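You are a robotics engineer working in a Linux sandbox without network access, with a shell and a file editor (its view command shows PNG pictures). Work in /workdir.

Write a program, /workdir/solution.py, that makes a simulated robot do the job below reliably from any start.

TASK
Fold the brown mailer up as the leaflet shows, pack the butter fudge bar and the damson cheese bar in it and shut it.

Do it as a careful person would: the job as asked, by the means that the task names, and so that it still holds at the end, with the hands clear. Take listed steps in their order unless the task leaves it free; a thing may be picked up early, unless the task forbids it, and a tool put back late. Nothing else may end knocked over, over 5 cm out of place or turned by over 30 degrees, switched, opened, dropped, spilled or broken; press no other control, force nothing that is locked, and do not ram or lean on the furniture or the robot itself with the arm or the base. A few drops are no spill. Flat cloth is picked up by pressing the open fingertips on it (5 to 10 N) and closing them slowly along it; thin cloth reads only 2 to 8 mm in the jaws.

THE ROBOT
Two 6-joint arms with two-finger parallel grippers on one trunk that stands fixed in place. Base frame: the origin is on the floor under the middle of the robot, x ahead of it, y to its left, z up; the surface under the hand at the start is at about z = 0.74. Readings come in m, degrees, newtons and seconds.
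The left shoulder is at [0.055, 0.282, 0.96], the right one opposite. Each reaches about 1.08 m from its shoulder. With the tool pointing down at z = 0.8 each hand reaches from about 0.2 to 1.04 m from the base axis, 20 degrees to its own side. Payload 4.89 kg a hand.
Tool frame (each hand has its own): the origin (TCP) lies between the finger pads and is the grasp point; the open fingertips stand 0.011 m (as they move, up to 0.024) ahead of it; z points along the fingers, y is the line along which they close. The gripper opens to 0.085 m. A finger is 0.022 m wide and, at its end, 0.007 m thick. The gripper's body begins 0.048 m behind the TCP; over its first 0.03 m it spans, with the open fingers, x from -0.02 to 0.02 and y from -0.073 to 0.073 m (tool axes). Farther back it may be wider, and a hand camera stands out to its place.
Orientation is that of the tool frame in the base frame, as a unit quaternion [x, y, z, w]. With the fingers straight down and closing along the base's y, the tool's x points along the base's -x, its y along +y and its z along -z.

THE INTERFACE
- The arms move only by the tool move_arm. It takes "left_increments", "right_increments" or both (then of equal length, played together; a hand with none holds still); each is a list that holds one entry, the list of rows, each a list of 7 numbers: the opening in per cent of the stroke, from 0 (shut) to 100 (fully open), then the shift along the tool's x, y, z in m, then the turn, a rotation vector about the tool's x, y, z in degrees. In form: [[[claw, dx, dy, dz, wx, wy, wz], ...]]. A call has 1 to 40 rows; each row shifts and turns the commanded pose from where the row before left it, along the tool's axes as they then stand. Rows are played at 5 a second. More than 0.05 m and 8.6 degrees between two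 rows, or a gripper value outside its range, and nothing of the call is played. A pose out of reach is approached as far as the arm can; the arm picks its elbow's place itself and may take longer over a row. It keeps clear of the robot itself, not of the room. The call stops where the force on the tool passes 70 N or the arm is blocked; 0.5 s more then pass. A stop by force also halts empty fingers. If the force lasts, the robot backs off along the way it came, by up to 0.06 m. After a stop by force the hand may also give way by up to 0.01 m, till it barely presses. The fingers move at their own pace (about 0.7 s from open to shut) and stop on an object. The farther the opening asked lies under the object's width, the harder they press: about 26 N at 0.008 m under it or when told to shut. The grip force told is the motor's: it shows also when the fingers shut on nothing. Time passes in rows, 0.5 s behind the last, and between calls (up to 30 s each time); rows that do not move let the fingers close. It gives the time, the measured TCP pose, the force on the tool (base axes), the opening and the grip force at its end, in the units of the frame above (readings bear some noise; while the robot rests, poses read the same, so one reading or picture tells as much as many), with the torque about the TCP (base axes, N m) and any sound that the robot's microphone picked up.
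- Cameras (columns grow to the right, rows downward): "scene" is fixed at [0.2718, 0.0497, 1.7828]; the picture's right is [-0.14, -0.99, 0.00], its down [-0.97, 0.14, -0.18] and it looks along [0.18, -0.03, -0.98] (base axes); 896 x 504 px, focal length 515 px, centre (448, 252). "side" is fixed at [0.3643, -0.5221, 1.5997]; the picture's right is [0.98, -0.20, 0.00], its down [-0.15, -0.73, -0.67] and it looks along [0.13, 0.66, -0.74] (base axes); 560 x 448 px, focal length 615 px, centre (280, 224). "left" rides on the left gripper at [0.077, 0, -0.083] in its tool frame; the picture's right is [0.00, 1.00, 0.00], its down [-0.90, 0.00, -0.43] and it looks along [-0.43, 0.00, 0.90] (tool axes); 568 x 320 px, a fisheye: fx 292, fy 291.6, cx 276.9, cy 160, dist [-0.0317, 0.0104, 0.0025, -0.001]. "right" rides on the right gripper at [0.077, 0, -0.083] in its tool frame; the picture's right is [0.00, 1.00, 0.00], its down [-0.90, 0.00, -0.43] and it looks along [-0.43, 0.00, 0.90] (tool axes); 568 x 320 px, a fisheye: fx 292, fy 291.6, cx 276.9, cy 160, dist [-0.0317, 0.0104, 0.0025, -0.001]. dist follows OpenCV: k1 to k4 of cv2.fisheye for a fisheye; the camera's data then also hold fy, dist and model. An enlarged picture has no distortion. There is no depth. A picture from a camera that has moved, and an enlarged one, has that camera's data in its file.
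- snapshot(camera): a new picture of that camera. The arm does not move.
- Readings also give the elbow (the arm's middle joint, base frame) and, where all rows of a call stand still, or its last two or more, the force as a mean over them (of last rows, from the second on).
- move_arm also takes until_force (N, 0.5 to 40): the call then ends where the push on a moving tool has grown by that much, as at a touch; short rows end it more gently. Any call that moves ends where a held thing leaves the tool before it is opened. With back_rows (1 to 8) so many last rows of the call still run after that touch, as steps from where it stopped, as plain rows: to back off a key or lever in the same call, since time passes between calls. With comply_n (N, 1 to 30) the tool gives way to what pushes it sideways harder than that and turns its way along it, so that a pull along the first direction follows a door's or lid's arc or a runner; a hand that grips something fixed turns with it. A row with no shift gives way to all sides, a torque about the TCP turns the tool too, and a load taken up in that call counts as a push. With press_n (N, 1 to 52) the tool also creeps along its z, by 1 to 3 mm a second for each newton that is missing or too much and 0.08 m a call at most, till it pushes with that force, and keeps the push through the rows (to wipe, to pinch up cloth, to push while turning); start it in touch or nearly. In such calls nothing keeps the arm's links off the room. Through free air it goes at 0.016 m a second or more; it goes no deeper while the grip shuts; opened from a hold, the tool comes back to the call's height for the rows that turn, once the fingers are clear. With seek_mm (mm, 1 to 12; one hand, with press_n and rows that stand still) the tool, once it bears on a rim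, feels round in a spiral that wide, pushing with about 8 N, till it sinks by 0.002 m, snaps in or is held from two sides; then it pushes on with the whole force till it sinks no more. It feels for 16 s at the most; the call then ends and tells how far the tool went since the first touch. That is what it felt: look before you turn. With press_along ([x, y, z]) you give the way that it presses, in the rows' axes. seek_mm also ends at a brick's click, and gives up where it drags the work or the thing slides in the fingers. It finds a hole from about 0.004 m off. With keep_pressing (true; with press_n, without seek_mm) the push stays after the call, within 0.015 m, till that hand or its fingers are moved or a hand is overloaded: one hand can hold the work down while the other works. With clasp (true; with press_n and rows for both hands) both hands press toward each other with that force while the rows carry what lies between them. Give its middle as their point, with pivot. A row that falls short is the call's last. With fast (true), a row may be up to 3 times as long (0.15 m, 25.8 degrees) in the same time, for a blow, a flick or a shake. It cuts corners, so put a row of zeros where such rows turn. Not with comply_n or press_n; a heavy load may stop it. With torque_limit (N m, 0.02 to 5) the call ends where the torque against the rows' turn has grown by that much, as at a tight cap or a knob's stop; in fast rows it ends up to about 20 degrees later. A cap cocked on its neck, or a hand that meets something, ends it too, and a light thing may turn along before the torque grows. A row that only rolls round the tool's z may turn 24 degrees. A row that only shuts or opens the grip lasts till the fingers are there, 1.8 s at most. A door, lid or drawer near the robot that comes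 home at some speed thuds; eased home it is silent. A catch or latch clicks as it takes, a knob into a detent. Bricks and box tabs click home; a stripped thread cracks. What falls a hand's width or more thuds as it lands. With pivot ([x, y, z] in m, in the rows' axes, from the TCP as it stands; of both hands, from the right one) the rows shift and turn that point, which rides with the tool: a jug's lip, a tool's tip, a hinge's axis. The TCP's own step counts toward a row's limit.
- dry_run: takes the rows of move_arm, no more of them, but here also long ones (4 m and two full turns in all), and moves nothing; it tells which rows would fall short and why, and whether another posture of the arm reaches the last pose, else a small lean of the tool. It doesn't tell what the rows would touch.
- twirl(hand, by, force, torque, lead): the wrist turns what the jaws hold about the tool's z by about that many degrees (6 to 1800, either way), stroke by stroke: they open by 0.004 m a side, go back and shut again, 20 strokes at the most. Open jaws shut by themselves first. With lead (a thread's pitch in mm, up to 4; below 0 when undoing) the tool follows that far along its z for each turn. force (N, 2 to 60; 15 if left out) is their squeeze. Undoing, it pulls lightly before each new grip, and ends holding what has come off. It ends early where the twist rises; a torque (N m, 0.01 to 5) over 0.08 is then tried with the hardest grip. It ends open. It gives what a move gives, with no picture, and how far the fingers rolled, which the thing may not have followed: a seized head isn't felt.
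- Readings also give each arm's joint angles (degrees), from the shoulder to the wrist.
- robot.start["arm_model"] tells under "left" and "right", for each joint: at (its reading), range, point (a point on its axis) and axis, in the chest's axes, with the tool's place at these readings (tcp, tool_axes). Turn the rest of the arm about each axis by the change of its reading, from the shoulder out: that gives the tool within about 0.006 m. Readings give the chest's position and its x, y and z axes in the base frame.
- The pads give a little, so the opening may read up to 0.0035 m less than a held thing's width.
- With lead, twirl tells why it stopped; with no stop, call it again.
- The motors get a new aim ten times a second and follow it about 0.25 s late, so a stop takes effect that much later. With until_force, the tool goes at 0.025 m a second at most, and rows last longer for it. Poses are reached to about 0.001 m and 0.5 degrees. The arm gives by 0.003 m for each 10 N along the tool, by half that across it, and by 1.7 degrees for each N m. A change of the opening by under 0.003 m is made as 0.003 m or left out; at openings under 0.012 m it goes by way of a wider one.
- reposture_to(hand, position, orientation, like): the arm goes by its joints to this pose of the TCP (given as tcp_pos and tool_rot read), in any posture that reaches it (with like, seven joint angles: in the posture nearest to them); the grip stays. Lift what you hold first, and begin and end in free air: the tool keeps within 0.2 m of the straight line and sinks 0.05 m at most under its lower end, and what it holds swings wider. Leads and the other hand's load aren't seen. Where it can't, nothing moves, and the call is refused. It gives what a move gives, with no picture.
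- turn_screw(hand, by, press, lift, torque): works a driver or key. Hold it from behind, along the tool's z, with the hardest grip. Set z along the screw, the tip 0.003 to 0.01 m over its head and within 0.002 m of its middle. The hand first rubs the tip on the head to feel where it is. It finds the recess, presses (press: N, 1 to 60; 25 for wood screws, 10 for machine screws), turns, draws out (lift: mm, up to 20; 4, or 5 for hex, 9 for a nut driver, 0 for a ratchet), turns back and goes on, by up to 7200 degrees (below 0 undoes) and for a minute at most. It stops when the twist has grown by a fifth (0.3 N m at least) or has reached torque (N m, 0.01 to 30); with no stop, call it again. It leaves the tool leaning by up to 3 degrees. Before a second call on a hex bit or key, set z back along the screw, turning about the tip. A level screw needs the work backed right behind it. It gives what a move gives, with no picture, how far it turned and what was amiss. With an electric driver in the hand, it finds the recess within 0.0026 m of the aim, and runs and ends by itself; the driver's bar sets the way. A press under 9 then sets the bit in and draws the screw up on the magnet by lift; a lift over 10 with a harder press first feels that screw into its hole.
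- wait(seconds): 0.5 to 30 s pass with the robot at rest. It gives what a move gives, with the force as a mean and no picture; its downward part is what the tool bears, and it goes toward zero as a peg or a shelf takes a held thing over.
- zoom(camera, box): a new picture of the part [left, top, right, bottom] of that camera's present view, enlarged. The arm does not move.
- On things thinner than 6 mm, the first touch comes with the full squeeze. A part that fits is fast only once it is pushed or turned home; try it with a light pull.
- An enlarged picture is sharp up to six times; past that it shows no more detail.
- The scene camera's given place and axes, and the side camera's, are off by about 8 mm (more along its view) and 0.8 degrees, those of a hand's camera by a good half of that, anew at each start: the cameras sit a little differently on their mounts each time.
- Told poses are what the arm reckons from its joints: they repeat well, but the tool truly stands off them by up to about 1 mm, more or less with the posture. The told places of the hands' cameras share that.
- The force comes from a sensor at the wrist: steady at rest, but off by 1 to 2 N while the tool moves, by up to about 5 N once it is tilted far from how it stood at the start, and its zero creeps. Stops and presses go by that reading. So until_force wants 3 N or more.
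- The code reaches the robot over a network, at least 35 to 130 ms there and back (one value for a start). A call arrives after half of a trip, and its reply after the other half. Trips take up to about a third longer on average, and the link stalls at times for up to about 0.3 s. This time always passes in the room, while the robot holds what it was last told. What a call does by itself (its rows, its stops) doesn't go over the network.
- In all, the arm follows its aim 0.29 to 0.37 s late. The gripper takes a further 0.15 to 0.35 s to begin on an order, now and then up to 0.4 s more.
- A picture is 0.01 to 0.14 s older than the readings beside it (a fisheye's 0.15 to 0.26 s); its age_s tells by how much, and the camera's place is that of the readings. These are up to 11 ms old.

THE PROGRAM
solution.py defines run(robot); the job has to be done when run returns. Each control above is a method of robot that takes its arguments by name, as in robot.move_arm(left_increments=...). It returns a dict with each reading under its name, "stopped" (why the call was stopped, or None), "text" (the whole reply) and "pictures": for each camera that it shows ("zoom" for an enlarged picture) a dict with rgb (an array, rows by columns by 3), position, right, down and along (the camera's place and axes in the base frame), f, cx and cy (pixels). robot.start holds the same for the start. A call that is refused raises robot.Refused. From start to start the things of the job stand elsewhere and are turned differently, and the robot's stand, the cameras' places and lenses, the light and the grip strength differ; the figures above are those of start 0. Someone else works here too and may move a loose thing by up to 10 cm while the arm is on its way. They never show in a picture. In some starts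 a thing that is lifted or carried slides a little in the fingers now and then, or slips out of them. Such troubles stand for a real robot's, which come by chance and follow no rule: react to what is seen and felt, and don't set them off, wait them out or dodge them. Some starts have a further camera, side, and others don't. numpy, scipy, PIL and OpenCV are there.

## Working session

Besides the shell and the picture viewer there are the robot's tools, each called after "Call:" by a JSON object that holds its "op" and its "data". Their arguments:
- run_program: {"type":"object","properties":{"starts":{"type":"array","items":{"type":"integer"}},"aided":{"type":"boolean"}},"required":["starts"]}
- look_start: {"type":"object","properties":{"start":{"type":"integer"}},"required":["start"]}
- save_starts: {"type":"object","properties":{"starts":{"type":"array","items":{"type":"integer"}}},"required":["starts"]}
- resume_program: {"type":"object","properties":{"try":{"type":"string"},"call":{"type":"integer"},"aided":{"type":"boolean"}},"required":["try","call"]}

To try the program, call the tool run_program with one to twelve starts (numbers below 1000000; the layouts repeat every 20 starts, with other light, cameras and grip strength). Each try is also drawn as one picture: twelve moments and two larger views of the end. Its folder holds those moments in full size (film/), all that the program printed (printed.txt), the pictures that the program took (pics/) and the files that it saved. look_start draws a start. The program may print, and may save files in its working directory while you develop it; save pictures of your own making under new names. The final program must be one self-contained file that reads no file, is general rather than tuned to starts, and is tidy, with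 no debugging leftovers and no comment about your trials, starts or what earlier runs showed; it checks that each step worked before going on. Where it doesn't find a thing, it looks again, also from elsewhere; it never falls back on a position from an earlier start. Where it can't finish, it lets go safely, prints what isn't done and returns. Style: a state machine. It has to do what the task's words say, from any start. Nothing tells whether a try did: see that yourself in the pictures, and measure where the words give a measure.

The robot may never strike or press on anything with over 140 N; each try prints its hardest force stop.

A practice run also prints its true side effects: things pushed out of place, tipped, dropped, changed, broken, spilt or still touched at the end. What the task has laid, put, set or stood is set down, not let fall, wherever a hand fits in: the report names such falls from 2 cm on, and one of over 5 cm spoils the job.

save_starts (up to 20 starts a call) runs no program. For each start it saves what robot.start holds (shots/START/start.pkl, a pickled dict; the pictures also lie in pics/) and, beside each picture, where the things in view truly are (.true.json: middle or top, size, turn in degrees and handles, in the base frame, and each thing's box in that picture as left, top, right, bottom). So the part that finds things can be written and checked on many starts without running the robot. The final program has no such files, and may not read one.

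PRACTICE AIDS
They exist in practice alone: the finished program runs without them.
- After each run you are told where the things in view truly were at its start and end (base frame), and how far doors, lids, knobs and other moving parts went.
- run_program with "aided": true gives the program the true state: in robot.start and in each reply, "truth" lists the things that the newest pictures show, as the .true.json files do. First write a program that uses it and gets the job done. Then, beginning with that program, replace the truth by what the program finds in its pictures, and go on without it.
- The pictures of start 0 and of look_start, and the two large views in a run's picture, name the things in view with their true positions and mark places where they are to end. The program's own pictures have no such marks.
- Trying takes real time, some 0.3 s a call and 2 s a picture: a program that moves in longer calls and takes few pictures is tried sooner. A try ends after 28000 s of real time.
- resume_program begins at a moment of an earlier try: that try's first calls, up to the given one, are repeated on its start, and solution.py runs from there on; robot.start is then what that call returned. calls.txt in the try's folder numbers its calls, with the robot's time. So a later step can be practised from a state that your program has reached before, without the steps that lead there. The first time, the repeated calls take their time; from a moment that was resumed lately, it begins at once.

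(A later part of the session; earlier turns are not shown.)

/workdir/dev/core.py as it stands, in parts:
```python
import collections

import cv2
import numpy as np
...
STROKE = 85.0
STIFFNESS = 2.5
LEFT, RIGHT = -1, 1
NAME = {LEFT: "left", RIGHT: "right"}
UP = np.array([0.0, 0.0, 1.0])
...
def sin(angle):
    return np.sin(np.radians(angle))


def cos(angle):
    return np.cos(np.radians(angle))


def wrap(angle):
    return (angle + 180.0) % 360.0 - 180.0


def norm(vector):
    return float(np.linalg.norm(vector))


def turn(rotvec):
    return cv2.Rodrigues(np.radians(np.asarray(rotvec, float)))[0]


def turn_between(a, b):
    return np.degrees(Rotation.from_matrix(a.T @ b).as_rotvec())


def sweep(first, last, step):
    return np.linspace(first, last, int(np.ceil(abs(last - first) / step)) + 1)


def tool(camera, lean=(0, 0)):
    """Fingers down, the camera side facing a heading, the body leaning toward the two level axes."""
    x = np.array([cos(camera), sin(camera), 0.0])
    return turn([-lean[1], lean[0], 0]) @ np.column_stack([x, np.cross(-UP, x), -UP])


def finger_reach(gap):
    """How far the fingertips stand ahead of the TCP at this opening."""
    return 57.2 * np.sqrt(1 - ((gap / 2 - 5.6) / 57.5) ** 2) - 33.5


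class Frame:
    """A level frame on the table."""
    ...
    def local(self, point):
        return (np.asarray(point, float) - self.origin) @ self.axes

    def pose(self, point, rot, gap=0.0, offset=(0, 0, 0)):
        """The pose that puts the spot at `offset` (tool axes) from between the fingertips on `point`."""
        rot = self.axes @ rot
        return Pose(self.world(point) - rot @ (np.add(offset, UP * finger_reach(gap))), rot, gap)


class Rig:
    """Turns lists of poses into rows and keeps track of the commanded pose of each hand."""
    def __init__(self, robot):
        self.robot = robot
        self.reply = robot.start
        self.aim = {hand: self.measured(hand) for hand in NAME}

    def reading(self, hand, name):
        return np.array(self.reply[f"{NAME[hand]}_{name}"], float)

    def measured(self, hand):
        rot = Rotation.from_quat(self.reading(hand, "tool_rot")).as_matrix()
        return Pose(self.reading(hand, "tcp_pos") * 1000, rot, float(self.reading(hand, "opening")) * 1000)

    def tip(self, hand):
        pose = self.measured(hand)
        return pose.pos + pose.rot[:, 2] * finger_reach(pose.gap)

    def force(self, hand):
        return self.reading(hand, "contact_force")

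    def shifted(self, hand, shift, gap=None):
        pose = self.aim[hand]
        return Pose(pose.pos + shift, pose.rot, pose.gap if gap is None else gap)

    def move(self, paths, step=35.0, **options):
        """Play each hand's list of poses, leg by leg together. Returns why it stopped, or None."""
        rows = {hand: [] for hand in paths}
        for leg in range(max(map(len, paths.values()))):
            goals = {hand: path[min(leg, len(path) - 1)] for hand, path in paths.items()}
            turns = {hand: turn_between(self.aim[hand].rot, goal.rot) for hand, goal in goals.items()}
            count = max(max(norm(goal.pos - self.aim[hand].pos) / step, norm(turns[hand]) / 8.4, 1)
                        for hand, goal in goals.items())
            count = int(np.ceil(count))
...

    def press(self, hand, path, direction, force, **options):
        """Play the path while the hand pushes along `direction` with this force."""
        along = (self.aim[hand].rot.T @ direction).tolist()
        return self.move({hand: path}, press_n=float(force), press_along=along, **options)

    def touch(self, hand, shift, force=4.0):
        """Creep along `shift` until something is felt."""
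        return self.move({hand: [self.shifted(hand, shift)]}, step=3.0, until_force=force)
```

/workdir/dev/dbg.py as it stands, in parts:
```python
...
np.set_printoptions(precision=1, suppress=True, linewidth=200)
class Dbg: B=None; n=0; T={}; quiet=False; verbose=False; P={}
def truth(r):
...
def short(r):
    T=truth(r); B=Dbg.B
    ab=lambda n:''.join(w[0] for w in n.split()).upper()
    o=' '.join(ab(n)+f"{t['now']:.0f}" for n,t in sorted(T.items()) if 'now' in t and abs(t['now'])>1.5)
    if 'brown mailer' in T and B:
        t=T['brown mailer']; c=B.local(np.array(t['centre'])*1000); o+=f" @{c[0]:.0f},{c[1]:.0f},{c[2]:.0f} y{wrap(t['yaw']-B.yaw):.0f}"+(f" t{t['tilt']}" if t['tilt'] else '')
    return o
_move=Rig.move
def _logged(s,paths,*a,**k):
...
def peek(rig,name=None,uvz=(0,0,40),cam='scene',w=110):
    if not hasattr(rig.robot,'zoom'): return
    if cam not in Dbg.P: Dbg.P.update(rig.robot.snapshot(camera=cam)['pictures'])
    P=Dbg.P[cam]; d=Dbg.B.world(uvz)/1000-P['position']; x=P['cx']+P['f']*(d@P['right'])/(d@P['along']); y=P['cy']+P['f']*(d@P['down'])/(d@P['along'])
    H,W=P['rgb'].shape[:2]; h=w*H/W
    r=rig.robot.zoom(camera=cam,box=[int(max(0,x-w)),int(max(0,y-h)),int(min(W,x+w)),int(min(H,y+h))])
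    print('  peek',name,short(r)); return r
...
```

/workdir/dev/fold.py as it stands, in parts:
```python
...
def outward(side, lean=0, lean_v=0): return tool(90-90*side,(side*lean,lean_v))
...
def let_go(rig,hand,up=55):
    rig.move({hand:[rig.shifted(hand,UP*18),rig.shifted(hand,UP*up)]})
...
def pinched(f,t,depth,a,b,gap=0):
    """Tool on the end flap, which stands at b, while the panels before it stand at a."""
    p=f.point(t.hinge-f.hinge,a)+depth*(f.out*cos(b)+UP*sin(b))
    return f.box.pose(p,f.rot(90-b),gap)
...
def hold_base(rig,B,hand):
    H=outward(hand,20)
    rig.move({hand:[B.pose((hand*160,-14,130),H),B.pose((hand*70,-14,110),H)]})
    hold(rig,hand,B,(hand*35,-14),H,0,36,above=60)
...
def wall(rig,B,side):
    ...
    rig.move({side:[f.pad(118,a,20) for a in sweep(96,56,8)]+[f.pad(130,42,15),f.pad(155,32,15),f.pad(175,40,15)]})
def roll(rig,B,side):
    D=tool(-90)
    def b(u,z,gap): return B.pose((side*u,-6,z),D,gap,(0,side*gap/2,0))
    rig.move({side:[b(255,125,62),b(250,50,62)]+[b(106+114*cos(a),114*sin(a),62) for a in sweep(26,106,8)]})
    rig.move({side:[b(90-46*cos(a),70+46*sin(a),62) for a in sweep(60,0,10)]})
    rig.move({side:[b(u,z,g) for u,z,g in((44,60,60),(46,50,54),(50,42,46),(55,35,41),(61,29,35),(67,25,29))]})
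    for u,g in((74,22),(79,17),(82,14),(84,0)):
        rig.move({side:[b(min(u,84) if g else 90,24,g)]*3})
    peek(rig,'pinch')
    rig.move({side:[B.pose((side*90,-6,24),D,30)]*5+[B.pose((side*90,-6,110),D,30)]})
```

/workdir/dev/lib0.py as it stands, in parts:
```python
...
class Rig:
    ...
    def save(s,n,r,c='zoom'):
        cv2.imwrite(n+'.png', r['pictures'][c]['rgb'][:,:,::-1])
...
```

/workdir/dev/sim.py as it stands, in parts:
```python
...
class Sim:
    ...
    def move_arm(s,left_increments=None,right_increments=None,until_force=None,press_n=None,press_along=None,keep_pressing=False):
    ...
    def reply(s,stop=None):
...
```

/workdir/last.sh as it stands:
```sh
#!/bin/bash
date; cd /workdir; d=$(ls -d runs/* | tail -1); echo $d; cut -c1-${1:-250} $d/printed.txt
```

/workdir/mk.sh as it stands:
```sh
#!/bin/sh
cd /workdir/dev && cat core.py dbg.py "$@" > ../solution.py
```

```bash
cd /workdir
python3 - <<'E'
s=open('dev/core.py').read()
a=s.index('    def move(self, paths'); b=s.index('    def press(self')
s=s[:a]+'''    def rows(self, paths, step):
        """The rows that play the paths leg by leg together, and the leg that each row belongs to."""
        rows, legs = {hand: [] for hand in paths}, []
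        for leg in range(max(map(len, paths.values()))):
            goals = {hand: path[min(leg, len(path) - 1)] for hand, path in paths.items()}
            turns = {hand: turn_between(self.aim[hand].rot, goal.rot) for hand, goal in goals.items()}
            count = max(max(norm(goal.pos - self.aim[hand].pos) / step, norm(turns[hand]) / 8.4, 1)
                        for hand, goal in goals.items())
            count = int(np.ceil(count))
            legs += [leg] * count
            for hand, goal in goals.items():
                rot, spin = self.aim[hand].rot, turns[hand] / count
                shift = (goal.pos - self.aim[hand].pos) / count / 1000
                claw = float(np.clip(goal.gap / STROKE * 100, 0, 100))
                for _ in range(count):
                    rows[hand].append([claw, *(rot.T @ shift).tolist(), *spin.tolist()])
                    rot = rot @ turn(spin)
                self.aim[hand] = goal
        return rows, legs

    def resync(self, pressed):
        """Where a call has changed a commanded pose, reckon it from the measured pose and the force."""
        for hand in NAME:
            now, aim, load = self.measured(hand), self.aim[hand], self.force(hand)
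            twist = 1.2 + 2.5 * norm(self.reading(hand, "ft_torque"))
            if self.reply["stopped"] or norm(turn_between(now.rot, aim.rot)) > twist:
                aim = now._replace(gap=aim.gap)
            loaded = now.pos - load / STIFFNESS
            if norm(loaded - aim.pos) > 2.2 + 0.15 * norm(load) or hand in pressed:
                aim = aim._replace(pos=loaded)
            self.aim[hand] = aim

    def move(self, paths, step=35.0, **options):
        """Play each hand's list of poses. Returns why it stopped, or None."""
        rows, legs = self.rows(paths, step)
        for first in range(0, len(legs), 40):
            calls = {f"{NAME[hand]}_increments": [rows[hand][first:first + 40]] for hand in rows}
            self.reply = self.robot.move_arm(**calls, **options)
            self.clicks += str(self.reply.get("heard", "")).count("click")
            if self.reply["stopped"]:
                break
        self.resync(paths if "press_n" in options else ())
        stop = self.reply["stopped"]
        if stop and "left the tool" in stop:
            # Card that slides off the fingers ends a call; the rest of the path is still wanted.
            row = re.search(r"row (\\d+)", stop)
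            leg = legs[min(first + (int(row.group(1)) - 1 if row else 0), len(legs) - 1)]
            return self.move({hand: path[min(leg, len(path) - 1):] for hand, path in paths.items()}, step, **options)
        return stop

'''+s[b:]
s=s.replace('import collections\n','import collections\nimport re\n').replace("        self.reply = robot.start\n","        self.reply = robot.start\n        self.clicks = 0\n")
open('dev/core.py','w').write(s)
s=open('dev/fold.py').read()
a=s.index('def roll(')
s=s[:a]+'''def roll(rig,B,side):
    D=tool(-90); L=tool(-90,(0,-32))
    def b(u,z,gap,v=-6,R=D): return B.pose((side*u,v,z),R,gap,(0,side*gap/2,0))
    rig.move({side:[b(255,125,62),b(250,50,62)]+[b(106+114*cos(a),114*sin(a),62) for a in sweep(26,106,8)]})
    rig.move({side:[b(90-46*cos(a),70+46*sin(a),62) for a in sweep(60,0,10)]})
    rig.move({side:[b(u,z,g) for u,z,g in((44,60,60),(46,50,54),(50,42,46),(55,35,41),(61,29,35),(67,27,29),(74,27,24),(79,27,20),(83,27,20),(83,30,20))]+[b(83,30,20,18,L),b(84,24,20,18,L)]})
    out=B.axes@(side,0,0); rig.clicks=0
    rig.press(side,[rig.shifted(side,out*4)]*5,out,12)
    rig.press(side,[rig.shifted(side,-UP*d) for d in sweep(2,24,2)],out,15)
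    print('   clicks',rig.clicks,rig.reply.get('heard'))
    rig.move({side:[b(83,26,20,18,L),b(81,40,26,14,L),b(81,100,26,0,L),b(90,130,26,0)]})
'''
open('dev/fold.py','w').write(s)
E
cat > dev/e9.py <<'E'
def run(robot):
    rig=Rig(robot); B=Dbg.B=Frame(482,-22.5,-85)
    rig.aim[LEFT]=rig.aim[LEFT]._replace(gap=20); rig.aim[RIGHT]=rig.aim[RIGHT]._replace(gap=0); rig.resync([RIGHT])
    rig.move({LEFT:[B.pose((-200,-10,140),tool(-90),0)]})
    let_go(rig,RIGHT,110); rig.move({RIGHT:[B.pose((220,-10,140),tool(-90),40)]})
    hold_base(rig,B,LEFT)
    wall(rig,B,RIGHT); roll(rig,B,RIGHT)
    let_go(rig,LEFT,110)
    rig.move({LEFT:[B.pose((-260,-10,160),tool(-90),0)],RIGHT:[B.pose((260,-10,160),tool(-90),0)]})
    peek(rig,'after',(0,0,40))
E
./mk.sh fold.py e9.py; tail -3 runs/024_start11/calls.txt
```

```text
115 270.6 s move_arm
116 272.1 s move_arm
117 272.2 s zoom
```

Call:
{"op": "resume_program", "data": {"try": "024_start11", "call": 117, "aided": true}}

```text
start 11: the program ran to its end; ended at 334 s after 30 calls; force stops 0; side effects: none; picture: runs/025_start11/film.png
truly, at the start (base frame, m): brown mailer middle [0.483, -0.024, 0.741], turned -85.0 degrees; butter fudge bar middle [0.408, 0.266, 0.75], turned -41.0 degrees; brown mailer inside top [0.487, -0.024, 0.743], turned -85.0 degrees; damson cheese bar middle [0.669, -0.449, 0.75], turned 62.0 degrees; brown mailer left back ear middle [0.563, 0.1, 0.741], turned to 0.0 degrees (shut 90.0, open 0.0); brown mailer left wall top middle [0.468, 0.139, 0.741], turned to 0.0 degrees (shut 90.0, open 0.0); brown mailer left inner wall middle [0.465, 0.175, 0.741], turned to 0.0 degrees (shut 90.0, open 0.0); brown mailer left outer wall middle [0.472, 0.102, 0.741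], turned to -0.0 degrees (shut 90.0, open 0.0); brown mailer left lid wing middle [0.656, 0.099, 0.741], turned to 0.0 degrees (shut 90.0, open 0.0); brown mailer left front ear middle [0.382, 0.083, 0.741], turned to -0.0 degrees (shut 90.0, open 0.0); brown mailer back wall middle [0.575, -0.016, 0.741], turned to -0.0 degrees (shut 90.0, open 0.0); brown mailer right inner wall middle [0.502, -0.224, 0.741], turned to 0.0 degrees (shut 90.0, open 0.0); brown mailer lid middle [0.666, -0.008, 0.741], turned to -0.0 degrees (shut 90.0, open 0.0); brown mailer right wall top middle [0.498, -0.188, 0.741], turned to 0.0 degrees (shut 90.0, open 0.0); brown mailer right back ear middle [0.585, -0.132, 0.741], turned to 0.0 degrees (shut 90.0, open 0.0); brown mailer front wall middle [0.391, -0.033, 0.741], turned to 0.0 degrees (shut 90.0, open 0.0)
truly, at the end (base frame, m): brown mailer middle [0.481, -0.024, 0.741], turned -85.0 degrees; butter fudge bar middle [0.408, 0.266, 0.75], turned -41.0 degrees; brown mailer inside top [0.485, -0.024, 0.743], turned -85.0 degrees; damson cheese bar middle [0.669, -0.449, 0.75], turned 62.0 degrees; brown mailer right lid wing middle [0.551, -0.125, 0.866], turned to 0.1 degrees (shut 90.0, open 0.0); brown mailer left lid wing middle [0.531, 0.088, 0.866], turned to 0.3 degrees (shut 90.0, open 0.0); brown mailer right wall top middle [0.489, -0.114, 0.809], turned to 85.5 degrees (shut 90.0, open 0.0); brown mailer left wall top middle [0.473, 0.066, 0.809], turned to 85.8 degrees (shut 90.0, open 0.0); brown mailer right outer wall middle [0.49, -0.117, 0.775], turned to 89.6 degrees (shut 90.0, open 0.0); brown mailer left outer wall middle [0.472, 0.069, 0.775], turned to 89.6 degrees (shut 90.0, open 0.0); brown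 mailer right front ear middle [0.456, -0.117, 0.774], turned to 89.5 degrees (shut 90.0, open 0.0); brown mailer right inner wall middle [0.489, -0.11, 0.776], turned to 93.9 degrees (shut 90.0, open 0.0); brown mailer right back ear middle [0.523, -0.111, 0.774], turned to 89.5 degrees (shut 90.0, open 0.0); brown mailer left front ear middle [0.44, 0.063, 0.774], turned to 89.5 degrees (shut 90.0, open 0.0); brown mailer left inner wall middle [0.473, 0.062, 0.776], turned to 93.6 degrees (shut 90.0, open 0.0); brown mailer left back ear middle [0.506, 0.069, 0.774], turned to 89.5 degrees (shut 90.0, open 0.0)
truly, parts that move: brown mailer left back ear turns from 90 (shut) to 0 (open) degrees: 0 at the start, 0 to 90 on the way, 89.5 at the end; brown mailer left wall top turns from 90 (shut) to 0 (open) degrees: 0 at the start, 0 to 87 on the way, 85.8 at the end; brown mailer left inner wall turns from 90 (shut) to 0 (open) degrees: 0 at the start, 0 to 122.4 on the way, 93.6 at the end; brown mailer left outer wall turns from 90 (shut) to 0 (open) degrees: -0 at the start, -0 to 90.5 on the way, 89.6 at the end; brown mailer left lid wing turns from 90 (shut) to 0 (open) degrees: 0 at the start, 0 to 0.3 on the way, 0.3 at the end; brown mailer left front ear turns from 90 (shut) to 0 (open) degrees: -0 at the start, -0 to 90 on the way, 89.5 at the end; brown mailer back wall turns from 90 (shut) to 0 (open) degrees: -0 at the start, -0 to 88.7 on the way, 88.7 at the end; brown mailer right inner wall turns from 90 (shut) to 0 (open) degrees: 0 at the start, 0 to 126.8 on the way, 93.9 at the end
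90 LIW94 LOW90 LWT86 RBE80 RFE84 @0,-1,1 y0 
283s l(-69,-14,110) | BW88 FW88 LBE90 LFE90 LIW94 LOW90 LWT86 TF2 @0,-1,1 y0 
289s [lF36] r(220,0,113) o40 | BW88 FW87 LBE90 LFE90 LIW94 LOW90 LWT86 RFE84 @0,-1,1 y0 
294s [lF35] r(211,-0,4) e5,-0,1 F12.5,-1.0,1.5 o41 | BW88 FW87 LBE90 LFE90 LIW94 LOW90 LWT86 RBE80 RFE84 @0,-1,1 y0 
   edge 230.4 floor 1.1 zero 0.1
296s [lF35] r(206,-0,30) e3,-1,0 F6.9,-1.3,0.4 o41 | BW88 FW87 LBE90 LFE90 LIW94 LOW90 LWT86 RBE80 RFE84 RIW12 RWT11 @0,-1,1 y0 
298s [lF36] r(186,-0,55) e3,-0,2 F9.1,-2.4,7.5 o41 | BW88 FW87 LBE90 LFE90 LIW94 LOW90 LWT86 RBE80 RFE84 RIW42 RWT10 @0,-1,1 y0 
300s [lF35] r(214,-1,9) F0.8,-1.3,-0.9 o40 | BW88 FW87 LBE90 LFE90 LIW94 LOW90 LWT86 RBE80 RIW16 @0,-1,1 y0 
302s [lF35] r(193,-0,43) F1.9,-1.7,-1.4 o40 | BW88 FW87 LBE90 LFE90 LIW94 LOW90 LWT86 RBE80 RFE84 RIW31 ROW4 RWT8 @0,-1,1 y0 
303s [lF35] r(166,-1,83) F1.4,-1.4,-2.2 o40 | BW88 FW87 LBE90 LFE90 LIW94 LOW90 LWT86 RBE80 RIW34 ROW22 RWT10 @0,-1,1 y0 
306s [lF35] r(111,-1,114) F2.1,-2.3,0.0 o40 | BW88 FW87 LBE90 LFE90 LIW94 LOW90 LWT86 RFE84 RIW41 ROW48 RWT13 @0,-1,1 y0 
308s [lF35] r(39,-0,114) F0.9,-2.0,-0.2 o40 | BW88 FW87 LBE90 LFE90 LIW94 LOW90 LWT86 RIW41 ROW88 RWT12 @0,-1,1 y0 
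311s [lF35] r(208,-1,118) e1,-1,-1 F0.0,-0.8,-2.2 o40 | BW88 FW87 LBE90 LFE90 LIW94 LOW90 LWT86 RFE84 RIW20 @0,-1,1 y0 
315s [lF34] r(106,-7,108) o62 | BW88 FW87 LBE90 LFE90 LIW94 LOW90 LWT86 RFE90 RIW31 ROW90 RWT7 @0,-1,1 y0 
317s [lF35] r(75,-6,69) F0.3,-0.0,1.4 o62 | BW88 FW87 LBE90 LFE90 LIW94 LOW90 LWT86 RBE90 RFE90 RIW75 ROW90 RWT24 @0,-1,1 y0 
322s [lF35] r(93,17,24) F-2.1,-1.4,1.0 o19 | BW88 FW87 LBE90 LFE90 LIW94 LOW90 LWT86 RBE90 RFE90 RIW124 ROW90 RWT52 @1,-0,1 y0 
322s [lF35] r(93,17,24) F-2.1,-1.4,1.0 o19 | BW88 FW87 LBE90 LFE90 LIW94 LOW90 LWT86 RBE90 RFE90 RIW124 ROW90 RWT52 @1,-0,1 y0 
324s [lF35] r(97,17,24) e-4,-0,-1 F-10.8,-0.8,-3.3 o20 | BW88 FW87 LBE90 LFE90 LIW94 LOW90 LWT86 RBE90 RFE90 RIW122 ROW90 RWT58 @1,-0,1 y0 
327s [lF34] r(96,17,14) e-6,-1,13 F-14.9,-1.7,32.8 o19 | BW88 FW87 LBE90 LFE90 LIW94 LOW90 LWT86 RBE90 RFE90 RIW94 ROW90 RWT86 @1,-0,1 y0 heard: click, click 
   clicks 2 click, click
330s [lF36] r(102,0,129) e-1,0,-2 F-1.3,-0.7,-0.5 o26 | BW89 FW87 LBE90 LFE90 LIW94 LOW90 LWT86 RIW94 ROW90 RWT86 @1,-0,1 y0 
334s l(-259,-11,161) e1,-1,1 r(258,-9,158) e-2,1,-2 F-1.3,-0.1,-1.0 | LBE90 LFE90 LIW94 LOW90 LWT86 RBE90 RFE90 RIW94 ROW90 RWT86 @1,-1,1 y0 
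  peek after LBE90 LFE90 LIW94 LOW90 LWT86 RBE90 RFE90 RIW94 ROW90 RWT86 @1,-1,1 y0
```

```bash
cd /workdir; ls runs/025_start11/pics | tail -3; tail -2 runs/025_start11/calls.txt; python3 -c "
from PIL import Image; import glob
f=sorted(glob.glob('runs/025_start11/pics/*zoom.png'))[-1]; Image.open(f).save('pics/a.png')"
```

```text
184_scene.png
185_zoom.json
185_zoom.png
146 334.0 s snapshot
147 334.0 s zoom
```

View /workdir/pics/a.png

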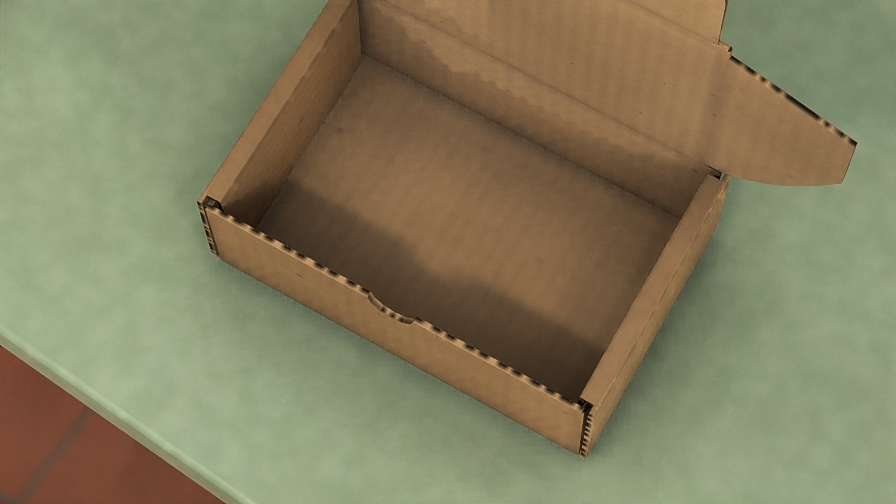

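```bash
cd /workdir; cat > dev/lid.py <<'E'
def hold_wall(rig,B,hand,v=-24,gap=50):
    H=outward(hand,22); at=lambda z,du=0:B.pose((hand*(94+du),v,z),H,gap,(-3,0,0))
    rig.move({hand:[at(135,60),at(110),at(82)]})
    rig.touch(hand,-UP*20,5)
    rig.press(hand,[rig.aim[hand]]*8,-UP,36,keep_pressing=True)
def leave_wall(rig,B,hand):
    rig.move({hand:[rig.shifted(hand,UP*18),rig.shifted(hand,UP*45+B.axes@(hand*20,0,0)),rig.shifted(hand,UP*70+B.axes@(hand*120,0,0))]})
def pick(rig,hand,bar,width):
    G=tool(180,(-15,0)); at=lambda z,g:bar.pose((0,0,z),G,g)
    rig.move({hand:[at(150,72),at(40,72)]})
    rig.move({hand:[at(7,72)]*2+[at(6,width-4)]*6},step=12)
    print('   grip',rig.reading(hand,'gripper_force'))
    rig.move({hand:[at(150,width-4)]},step=25)
def place(rig,B,hand,u,width):
    G=tool(-90,(0,-15)); at=lambda z,g=width-4,u=u,v=4:B.pose((u,v,z),G,g)
    rig.move({hand:[at(150,u=hand*150,v=-40),at(130,v=-10),at(85)]})
    rig.move({hand:[at(18)]},step=12)
    rig.touch(hand,-UP*13,3)
    z=B.local(rig.tip(hand))[2]
    rig.move({hand:[at(z+1,width+6)]*5+[at(40,width+6),at(100,width+6)]})
def shove(rig,B,hand):
    G=tool(-90,(0,-15)); at=lambda u,z:B.pose((hand*u,4,z),G,0)
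    rig.move({hand:[at(-10,100)]*4+[at(-26,40),at(-26,11)]})
    rig.move({hand:[at(12,11)]*2+[at(5,11),at(0,40),at(0,110)]},step=10)
def sideways(hand,lean=68): return tool(90+90*hand,(hand*lean,0))
def tuck(rig,B,hand,peak=115):
    def at(a,gap,back=0):
        R=turn([a,0,0]); rot=R@sideways(hand)
        return B.pose(np.array([0,62,183])+R@(hand*45,0,28)-rot[:,2]*back,rot,gap)
    rig.move({hand:[B.pose((hand*240,-40,220),tool(-90)),at(0,50,130),at(0,50,50)]})
    rig.move({hand:[at(0,50)]+[at(0,0)]*6},step=15)
    rig.move({hand:[at(a,0) for a in sweep(0,peak,6)]})
    rig.move({hand:[at(a,0) for a in sweep(peak,70,8)]+[at(70,30)]*5+[at(70,30,50),at(60,50,130)]})
def wing(rig,B,hand):
    rot=sideways(hand); front=np.sign(-rot[1,1])
    def at(a,gap=50,r=46):
        d=np.array([hand*cos(a),-sin(a),0]); n=np.array([hand*sin(a),cos(a),0])
        corners=np.array([(x*s,front*(gap/2+y),z) for x,y,z in((11,0,0),(11,6.5,0),(7.5,13,-6)) for s in(1,-1)])
        mid=np.array([0,front*(gap/2+3),0])
        return B.pose(np.array([hand*82,60,117])+d*r+n*(1.5+np.max(-(corners-mid)@rot.T@n)),rot,gap,mid)
    pinch=lambda g,u=40:B.pose((hand*u,62.5-g/2,117),rot,g)
    out=lambda p,d:p._replace(pos=p.pos-p.rot[:,2]*d)
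    start=at(-20)
    rig.move({hand:[B.pose((hand*210,40,170),rot,50),out(start,60),start]})
    for a0,a1 in((-20,30),(30,80),(80,125)): rig.move({hand:[at(a) for a in sweep(a0,a1,8)]},step=12)
    rig.move({hand:[pinch(g) for g in sweep(46,13.5,4)]+[pinch(13.5)]*5})
    rig.move({hand:[pinch(g) for g in sweep(18,50,5)]+[pinch(50)]*2+[pinch(50,60),pinch(50,100),out(pinch(50,100),90)]},step=15)
def shut(rig,B,hand,u=0):
    D=outward(hand,10); g=56
    def at(lid,flap,dv=0):
        slope=lid+flap-90
        depth=(g-1.5/cos(lid)-1.5/max(sin(slope),.4))/(np.tan(np.radians(lid))+1/np.tan(np.radians(slope)))
        v=60-114.6*sin(lid)+depth*np.tan(np.radians(lid))+1.5/cos(lid)-g/2
        return B.pose((u,v+dv,68.7+114.6*cos(lid)-depth),D,g)
    top=lambda v,z:B.pose((u,v,z),D,g)
    rig.move({hand:[B.pose((hand*200,30,260),D,g),top(40,260),top(40,225)]})
    rig.move({hand:[top(39,190),at(0,110)]},step=8)
    for a0,a1 in((0,20),(20,44),(44,56),(56,66)): rig.move({hand:[at(a,112) for a in sweep(a0,a1,3)]})
    peek(rig,'entry')
    z=B.local(rig.aim[hand].pos)[2]-finger_reach(g)
    lid=lambda a:top(-20-g/2,68.7+1.5/sin(a)+80/np.tan(np.radians(a)))
    rig.move({hand:[lid(70)]+[lid(a) for a in sweep(73,88,3)]},step=8)
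    for d in (0,3,6,9): rig.move({hand:[top(-20-g/2,70.2-d)]*2})
    peek(rig,'shut')
    rig.move({hand:[top(-20-g/2,80),top(-20-g/2,150)]},step=10)
def bar_frame(name):
    t=Dbg.T[name]; yaw=wrap(2*t['yaw'])/2
    return Frame(t['centre'][0]*1000,t['centre'][1]*1000,yaw)
E
cat > dev/e9.py <<'E'
def run(robot):
    rig=Rig(robot); B=Dbg.B=Frame(481,-24,-85)
    for h in NAME: rig.aim[h]=rig.aim[h]._replace(gap=0)
    hold_wall(rig,B,RIGHT)
    pick(rig,LEFT,Frame(408,266,-41),48); place(rig,B,LEFT,-15,48); shove(rig,B,LEFT)
    rig.move({LEFT:[B.pose((-160,-24,140),outward(LEFT,22),50)]})
    leave_wall(rig,B,RIGHT); hold_wall(rig,B,LEFT)
    pick(rig,RIGHT,Frame(669,-449,62),46); place(rig,B,RIGHT,17,46)
    rig.move({RIGHT:[B.pose((200,-40,150),tool(-90),50)]})
    peek(rig,'packed')
    tuck(rig,B,RIGHT); wing(rig,B,RIGHT)
    peek(rig,'wing')
E
sed -i "s/^    o=' '.join(ab(n)/    o=' '.join(ab(n)/; s/if 'now' in t and abs(t\['now'\])>1.5)/if 'now' in t and abs(t['now'])>1.5 and not ab(n).endswith(Dbg.skip))/; s/class Dbg: B=None;/class Dbg: skip=('@',); B=None;/" dev/dbg.py
python3 - <<'E'
s=open('/workdir/dev/dbg.py').read()
s=s.replace("    return o\n_move","""    for n in ('butter fudge bar','damson cheese bar'):
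        if n in T and B:
            c=B.local(np.array(T[n]['centre'])*1000)
            if abs(c[0])<100: o+=f" {n[0]}({c[0]:.0f},{c[1]:.0f},{c[2]:.0f} y{wrap(2*(T[n]['yaw']-B.yaw-90))/2:.0f})"
    return o
_move""")
open('/workdir/dev/dbg.py','w').write(s)
E
sed -i "s/    for h in NAME: rig.aim/    Dbg.skip=('E','IW','OW','WT')\n    for h in NAME: rig.aim/" dev/e9.py; ./mk.sh fold.py lid.py e9.py; python3 -c "
import json; d=json.load(open('shots/11/pics/000_scene.true.json')) if __import__('os').path.exists('shots/11/pics/000_scene.true.json') else None
print([t for t in (d if isinstance(d,list) else d.get('things',d)) if 'bar' in t['name'] or 'inside' in t['name']])"
```

```text
[{'name': 'butter fudge bar', 'centre': [0.408, 0.266, 0.75], 'size': [0.1, 0.048, 0.02], 'yaw': -41.0, 'tilt': 0, 'foot_top_z': [0.74, 0.76], 'box': [275, 209, 333, 246]}, {'name': 'brown mailer inside', 'top': [0.487, -0.024, 0.743], 'size': [0.142, 0.091], 'yaw': -85.0}, {'name': 'damson cheese bar', 'centre': [0.669, -0.449, 0.75], 'size': [0.085, 0.046, 0.02], 'yaw': 62.0, 'tilt': 0, 'foot_top_z': [0.74, 0.76], 'box': [689, 301, 742, 356]}]
```

Call:
{"op": "resume_program", "data": {"try": "025_start11", "call": 147, "aided": true}}

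```text
start 11: the program ran to its end; ended at 430 s after 41 calls; force stops 0; side effects: sweet box lid is still touched; sweet box right dust is still touched; picture: runs/026_start11/film.png
truly, at the start (base frame, m): brown mailer middle [0.483, -0.024, 0.741], turned -85.0 degrees; butter fudge bar middle [0.408, 0.266, 0.75], turned -41.0 degrees; brown mailer inside top [0.487, -0.024, 0.743], turned -85.0 degrees; damson cheese bar middle [0.669, -0.449, 0.75], turned 62.0 degrees; brown mailer left back ear middle [0.563, 0.1, 0.741], turned to 0.0 degrees (shut 90.0, open 0.0); brown mailer left wall top middle [0.468, 0.139, 0.741], turned to 0.0 degrees (shut 90.0, open 0.0); brown mailer left inner wall middle [0.465, 0.175, 0.741], turned to 0.0 degrees (shut 90.0, open 0.0); brown mailer left outer wall middle [0.472, 0.102, 0.741], turned to -0.0 degrees (shut 90.0, open 0.0); brown mailer left lid wing middle [0.656, 0.099, 0.741], turned to 0.0 degrees (shut 90.0, open 0.0); brown mailer left front ear middle [0.382, 0.083, 0.741], turned to -0.0 degrees (shut 90.0, open 0.0); brown mailer back wall middle [0.575, -0.016, 0.741], turned to -0.0 degrees (shut 90.0, open 0.0); brown mailer right inner wall middle [0.502, -0.224, 0.741], turned to 0.0 degrees (shut 90.0, open 0.0); brown mailer lid middle [0.666, -0.008, 0.741], turned to -0.0 degrees (shut 90.0, open 0.0); brown mailer right wall top middle [0.498, -0.188, 0.741], turned to 0.0 degrees (shut 90.0, open 0.0); brown mailer right back ear middle [0.585, -0.132, 0.741], turned to 0.0 degrees (shut 90.0, open 0.0); brown mailer front wall middle [0.391, -0.033, 0.741], turned to 0.0 degrees (shut 90.0, open 0.0)
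truly, at the end (base frame, m): brown mailer middle [0.501, -0.182, 0.759], turned -86.0 degrees; butter fudge bar middle [0.5, -0.127, 0.762], turned 2.0 degrees; brown mailer inside top [0.505, -0.182, 0.761], turned -86.0 degrees; damson cheese bar middle [0.503, -0.192, 0.772], turned 1.0 degrees; brown mailer right lid wing middle [0.539, -0.227, 0.896], turned to 124.3 degrees (shut 90.0, open 0.0); brown mailer lid middle [0.555, -0.158, 0.885], turned to -2.7 degrees (shut 90.0, open 0.0); brown mailer right wall top middle [0.504, -0.261, 0.839], turned to 85.2 degrees (shut 90.0, open 0.0); brown mailer tuck flap middle [0.53, -0.148, 0.959], turned to 52.0 degrees (shut 90.0, open 0.0); brown mailer right back ear middle [0.539, -0.263, 0.806], turned to 89.5 degrees (shut 90.0, open 0.0); brown mailer right inner wall middle [0.506, -0.262, 0.807], turned to 94.2 degrees (shut 90.0, open 0.0); brown mailer right outer wall middle [0.506, -0.269, 0.807], turned to 89.6 degrees (shut 90.0, open 0.0); brown mailer back wall middle [0.558, -0.172, 0.795], turned to 90.0 degrees (shut 90.0, open 0.0); brown mailer right front ear middle [0.473, -0.269, 0.803], turned to 89.5 degrees (shut 90.0, open 0.0); brown mailer front wall middle [0.44, -0.182, 0.789], turned to 89.5 degrees (shut 90.0, open 0.0); brown mailer left wall top middle [0.49, -0.083, 0.811], turned to 85.6 degrees (shut 90.0, open 0.0); brown mailer left outer wall middle [0.492, -0.085, 0.778], turned to 89.6 degrees (shut 90.0, open 0.0)
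truly, parts that move: brown mailer left back ear turns from 90 (shut) to 0 (open) degrees: 0 at the start, 0 to 89.8 on the way, 89.5 at the end; brown mailer left wall top turns from 90 (shut) to 0 (open) degrees: 0 at the start, 0 to 85.8 on the way, 85.6 at the end; brown mailer left inner wall turns from 90 (shut) to 0 (open) degrees: 0 at the start, 0 to 93.7 on the way, 93.7 at the end; brown mailer left outer wall turns from 90 (shut) to 0 (open) degrees: -0 at the start, -0 to 90.2 on the way, 89.6 at the end; brown mailer left lid wing turns from 90 (shut) to 0 (open) degrees: 0 at the start, 0 to 0.3 on the way, 0.3 at the end; brown mailer left front ear turns from 90 (shut) to 0 (open) degrees: -0 at the start, -0 to 89.8 on the way, 89.5 at the end; brown mailer back wall turns from 90 (shut) to 0 (open) degrees: -0 at the start, -0 to 90 on the way, 90 at the end; brown mailer right inner wall turns from 90 (shut) to 0 (open) degrees: 0 at the start, 0 to 126.8 on the way, 94.2 at the end
150,40) F0.6,-1.0,-1.4 o72 | BW89 FW89 TF2 @0,1,2 y0 b(-48,4,13 y1) 
382s [lF35] r(440,149,7) o46 | BW89 FW89 TF2 @0,1,2 y0 b(-48,4,13 y1) 
   grip 21.6
384s [lF35] r(440,150,150) F0.0,-0.7,-3.1 o46 | BW89 FW89 TF2 @0,1,2 y0 b(-48,4,13 y1) 
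388s [lF35] r(16,3,86) F0.2,-0.2,-2.6 o46 | BW89 FW89 @0,1,2 y0 b(-48,4,13 y1) d(17,4,89 y0) 
390s [lF35] r(17,3,19) F0.3,-0.5,-2.4 o46 | BW89 FW89 @0,1,2 y0 b(-48,4,13 y1) d(17,3,22 y0) 
392s [lF35] r(17,3,10) F0.5,0.2,-1.5 o46 STOP touch | BW89 FW89 @0,1,1 y0 b(-48,4,13 y1) d(18,4,13 y0) 
394s [lF35] r(17,4,100) F0.5,-0.4,-2.1 o52 | BW89 FW89 @0,1,1 y0 b(-48,4,13 y1) d(17,4,13 y0) 
396s [lF35] r(200,-40,150) o49 | BW89 FW89 @0,2,1 y0 b(-48,4,13 y1) d(17,4,13 y0) 
  peek packed BW89 FW89 @0,2,1 y0 b(-48,4,13 y1) d(17,4,13 y0)
401s [lF35] r(91,62,231) F3.6,-4.7,-2.7 o51 | BW89 FW89 TF2 @0,2,1 y0 b(-48,4,13 y1) d(17,4,13 y0) 
403s [lF35] r(44,62,211) F4.2,-4.4,-2.2 o3 | BW90 FW89 @0,2,2 y0 b(-48,4,13 y1) d(17,4,13 y0) 
   TEXT right hand out of reach, approached as far as the arm can: row 19 (row 19: joint 4 at its end (1 is at the shoulder); short by 0.004 m and 6.0 degrees) / right joints allow a turn about the tool's z of: [80.0, -260.0]
408s [lF34] r(45,36,180) e4,-3,0 F9.3,-7.5,0.2 o3 | BW89 FW89 TF99 @1,1,2 y0 b(-47,4,13 y0) d(18,4,13 y0) 
   TEXT right hand out of reach, approached as far as the arm can: row 1 (row 1: joint 4 at its end (1 is at the shoulder); short by 0.003 m and 4.0 degrees) / right joints allow a turn about the tool's z of: [90.0, -260.0]
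409s [lF34] r(45,40,179) e4,-3,1 F10.0,-8.0,1.4 o3 | BW89 FW89 L-2 TF102 @1,2,2 y0 b(-48,4,13 y1) d(18,4,13 y0) 
413s [lF35] r(124,112,120) e1,-2,-1 F3.5,-4.7,-2.8 o50 | BW89 FW89 @1,2,2 y0 b(-48,4,13 y1) d(18,4,13 y0) 
415s [lF35] r(129,72,115) e2,-1,-2 F4.8,-3.3,-2.6 o50 | FW89 RLW22 @1,2,2 y0 b(-47,4,13 y1) d(18,4,13 y0) 
417s [lF35] r(99,42,114) e2,-1,-3 F4.9,-3.6,-3.7 o50 | RLW74 @1,1,2 y0 b(-48,4,13 y0) d(18,4,14 y0) 
419s [lF35] r(64,45,113) e3,-2,-4 F4.6,-5.2,-2.2 o50 | L2 RLW123 @1,1,2 y0 b(-47,4,13 y0) d(18,4,13 y0) 
423s [lF35] r(42,54,112) e1,-2,-1 F2.3,-5.8,-1.6 o13 | RLW167 TF52 @1,1,1 y0 b(-47,4,13 y0) d(18,4,13 y0) 
430s r(184,38,151) e1,-2,-2 F3.0,-5.0,-4.9 o50 | BW90 FW90 L-3 RLW124 TF52 @159,6,19 y-1 t9 
430s r(184,38,151) e1,-2,-2 F3.0,-5.0,-4.9 o50 | BW90 FW90 L-3 RLW124 TF52 @159,6,19 y-1 t9 
430s r(184,38,151) e1,-2,-2 F3.0,-5.0,-4.9 o50 | BW90 FW90 L-3 RLW124 TF52 @159,6,19 y-1 t9 
  peek wing BW90 FW90 L-3 RLW124 TF52 @159,6,19 y-1 t9
```

```bash
cd /workdir; ./last.sh 130 | head -34 | tail -32; tail -12 runs/026_start11/calls.txt | tr '\n' ';'; ls runs/026_start11/film | tr '\n' ' '; python3 -c "
from PIL import Image; import glob
f=sorted(glob.glob('runs/026_start11/pics/*zoom.png'))[-1]; Image.open(f).save('pics/a.png')"
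```

```text
338s r(97,-23,80) F0.5,-1.2,-1.1 o50 | BW89 FW89 TF2 @0,0,1 y0 
339s r(97,-23,69) o50 STOP touch | BW89 FW89 TF2 @0,0,1 y0 
342s r(97,-23,69) e-0,-2,14 F-0.9,-5.1,36.1 o52 | BW89 FW89 TF2 @0,0,2 y0 t1 
344s l(-295,-49,40) o72 [rF36] | BW89 FW89 TF2 @0,0,2 y0 
348s l(-295,-48,6) o47 [rF35] | BW89 FW89 TF2 @0,1,2 y0 
   grip 11.7
350s l(-295,-49,151) F-0.7,-0.1,-2.2 o47 [rF35] | BW89 FW89 TF2 @0,1,2 y0 
353s l(-15,4,86) F-1.2,0.2,-1.7 o47 [rF36] | BW89 FW89 @0,1,2 y0 b(-15,4,90 y0) 
355s l(-15,3,19) F-0.8,0.3,-1.5 o47 [rF35] | BW89 FW89 @0,1,2 y0 b(-15,4,23 y0) 
356s l(-15,3,9) F-0.8,0.9,-1.0 o47 [rF35] STOP touch | BW89 FW89 @0,1,2 y0 b(-15,3,13 y0) 
359s l(-15,4,99) o54 [rF35] | BW89 FW89 @0,1,2 y1 b(-15,4,13 y0) 
361s l(26,5,10) F-1.2,0.4,-0.6 [rF36] | BW89 FW89 @0,1,1 y1 b(-15,4,13 y0) 
365s l(-0,5,110) F-1.4,0.1,-1.0 [rF34] | BW89 FW89 TF2 @0,1,1 y1 b(-48,4,13 y1) 
368s l(-160,-24,140) F1.2,-0.1,-0.6 o50 [rF35] | BW89 FW89 @0,1,1 y1 b(-48,4,13 y1) 
370s r(217,-20,124) F0.3,-1.4,-1.8 o50 |  @0,1,1 y0 b(-48,4,13 y1) 
370s r(217,-20,124) F0.3,-1.4,-1.8 o50 |  @0,1,1 y0 b(-48,4,13 y1) 
372s l(-97,-24,81) o50 | BW89 FW89 @0,1,1 y0 b(-48,4,13 y1) 
373s l(-97,-24,69) o50 STOP touch | BW89 FW89 @0,1,1 y0 b(-48,4,13 y1) 
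376s l(-96,-23,68) e0,-2,14 F0.1,-4.4,34.7 o52 | BW89 FW89 @0,1,2 y0 b(-48,4,13 y1) 
379s [lF35] r(440,150,40) F0.6,-1.0,-1.4 o72 | BW89 FW89 TF2 @0,1,2 y0 b(-48,4,13 y1) 
382s [lF35] r(440,149,7) o46 | BW89 FW89 TF2 @0,1,2 y0 b(-48,4,13 y1) 
   grip 21.6
384s [lF35] r(440,150,150) F0.0,-0.7,-3.1 o46 | BW89 FW89 TF2 @0,1,2 y0 b(-48,4,13 y1) 
388s [lF35] r(16,3,86) F0.2,-0.2,-2.6 o46 | BW89 FW89 @0,1,2 y0 b(-48,4,13 y1) d(17,4,89 y0) 
390s [lF35] r(17,3,19) F0.3,-0.5,-2.4 o46 | BW89 FW89 @0,1,2 y0 b(-48,4,13 y1) d(17,3,22 y0) 
392s [lF35] r(17,3,10) F0.5,0.2,-1.5 o46 STOP touch | BW89 FW89 @0,1,1 y0 b(-48,4,13 y1) d(18,4,13 y0) 
394s [lF35] r(17,4,100) F0.5,-0.4,-2.1 o52 | BW89 FW89 @0,1,1 y0 b(-48,4,13 y1) d(17,4,13 y0) 
396s [lF35] r(200,-40,150) o49 | BW89 FW89 @0,2,1 y0 b(-48,4,13 y1) d(17,4,13 y0) 
  peek packed BW89 FW89 @0,2,1 y0 b(-48,4,13 y1) d(17,4,13 y0)
401s [lF35] r(91,62,231) F3.6,-4.7,-2.7 o51 | BW89 FW89 TF2 @0,2,1 y0 b(-48,4,13 y1) d(17,4,13 y0) 
403s [lF35] r(44,62,211) F4.2,-4.4,-2.2 o3 | BW90 FW89 @0,2,2 y0 b(-48,4,13 y1) d(17,4,13 y0) 
   TEXT right hand out of reach, approached as far as the arm can: row 19 (row 19: joint 4 at its end (1 is at the shoulder); shor
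177 403.3 s move_arm;178 407.8 s move_arm;179 408.7 s move_arm;180 412.8 s move_arm;181 415.1 s move_arm;182 417.4 s move_arm;183 419.4 s move_arm;184 423.1 s move_arm;185 427.0 s move_arm;186 428.9 s move_arm;187 429.8 s move_arm;188 429.8 s zoom;00_272s.png 01_288s.png 02_303s.png 03_320s.png 04_338s.png 05_356s.png 06_356s.png 07_376s.png 08_396s.png 09_396s.png 10_417s.png 11_430s.png 
```

View /workdir/runs/026_start11/film.png

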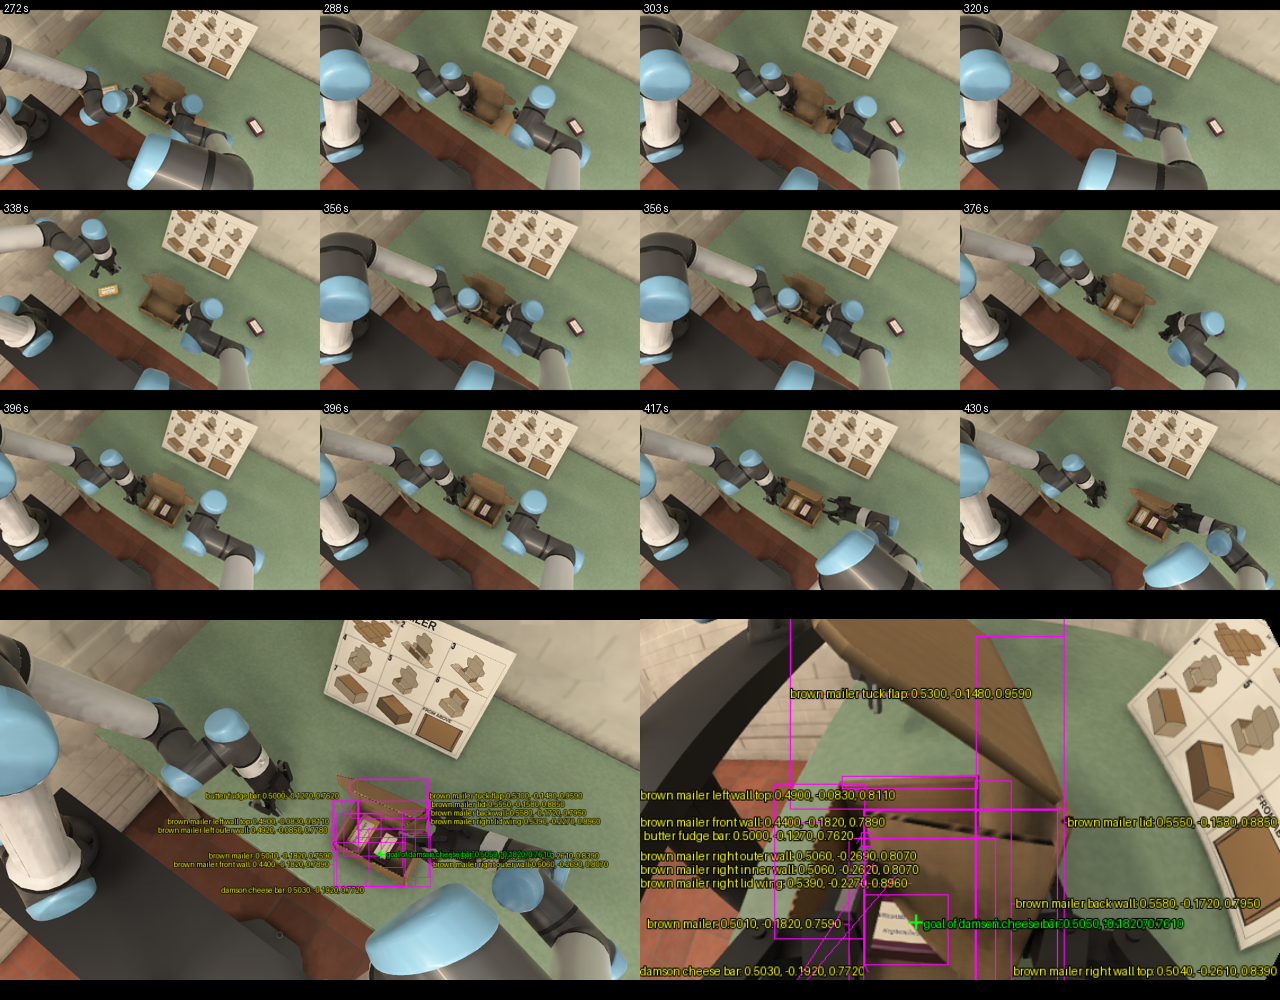

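```bash
cd /workdir
python3 - <<'E'
s=open('/workdir/dev/lid.py').read()
s=s.replace("[pinch(g) for g in sweep(18,50,5)]+[pinch(50)]*2+[pinch(50,60),pinch(50,100),out(pinch(50,100),90)]},step=15)","[pinch(g) for g in sweep(18,82,6)]+[pinch(82)]*3+[pinch(82,60),pinch(82,105),out(pinch(82,105),90)]},step=15)")
open('/workdir/dev/lid.py','w').write(s)
E
cat > dev/e9.py <<'E'
def run(robot):
    rig=Rig(robot); B=Dbg.B=Frame(482,-24.5,-85); Dbg.skip=('E','IW','OW','WT')
    rig.aim[LEFT]=rig.aim[LEFT]._replace(gap=50); rig.aim[RIGHT]=rig.aim[RIGHT]._replace(gap=13.5); rig.resync([LEFT])
    hand=RIGHT; rot=sideways(hand)
    pinch=lambda g,u=40:B.pose((hand*u,62.5-g/2,117),rot,g)
    out=lambda p,d:p._replace(pos=p.pos-p.rot[:,2]*d)
    rig.move({hand:[pinch(g) for g in sweep(18,82,6)]+[pinch(82)]*3+[pinch(82,60),pinch(82,105),out(pinch(82,105),90)]},step=15)
    rig.move({RIGHT:[B.pose((230,-24,170),tool(-90,(30,0)),50)]})
    leave_wall(rig,B,LEFT); hold_wall(rig,B,RIGHT)
    rig.move({LEFT:[B.pose((-230,-24,170),tool(-90,(-30,0)),50)]})
    wing(rig,B,LEFT)
    rig.move({LEFT:[B.pose((-230,-24,200),tool(-90,(-30,0)),56)]})
    peek(rig,'wing')
    shut(rig,B,LEFT)
    rig.move({LEFT:[B.pose((-230,-24,200),outward(LEFT),56)]})
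    leave_wall(rig,B,RIGHT)
    peek(rig,'end')
E
./mk.sh fold.py lid.py e9.py
```

```text
(no output)
```

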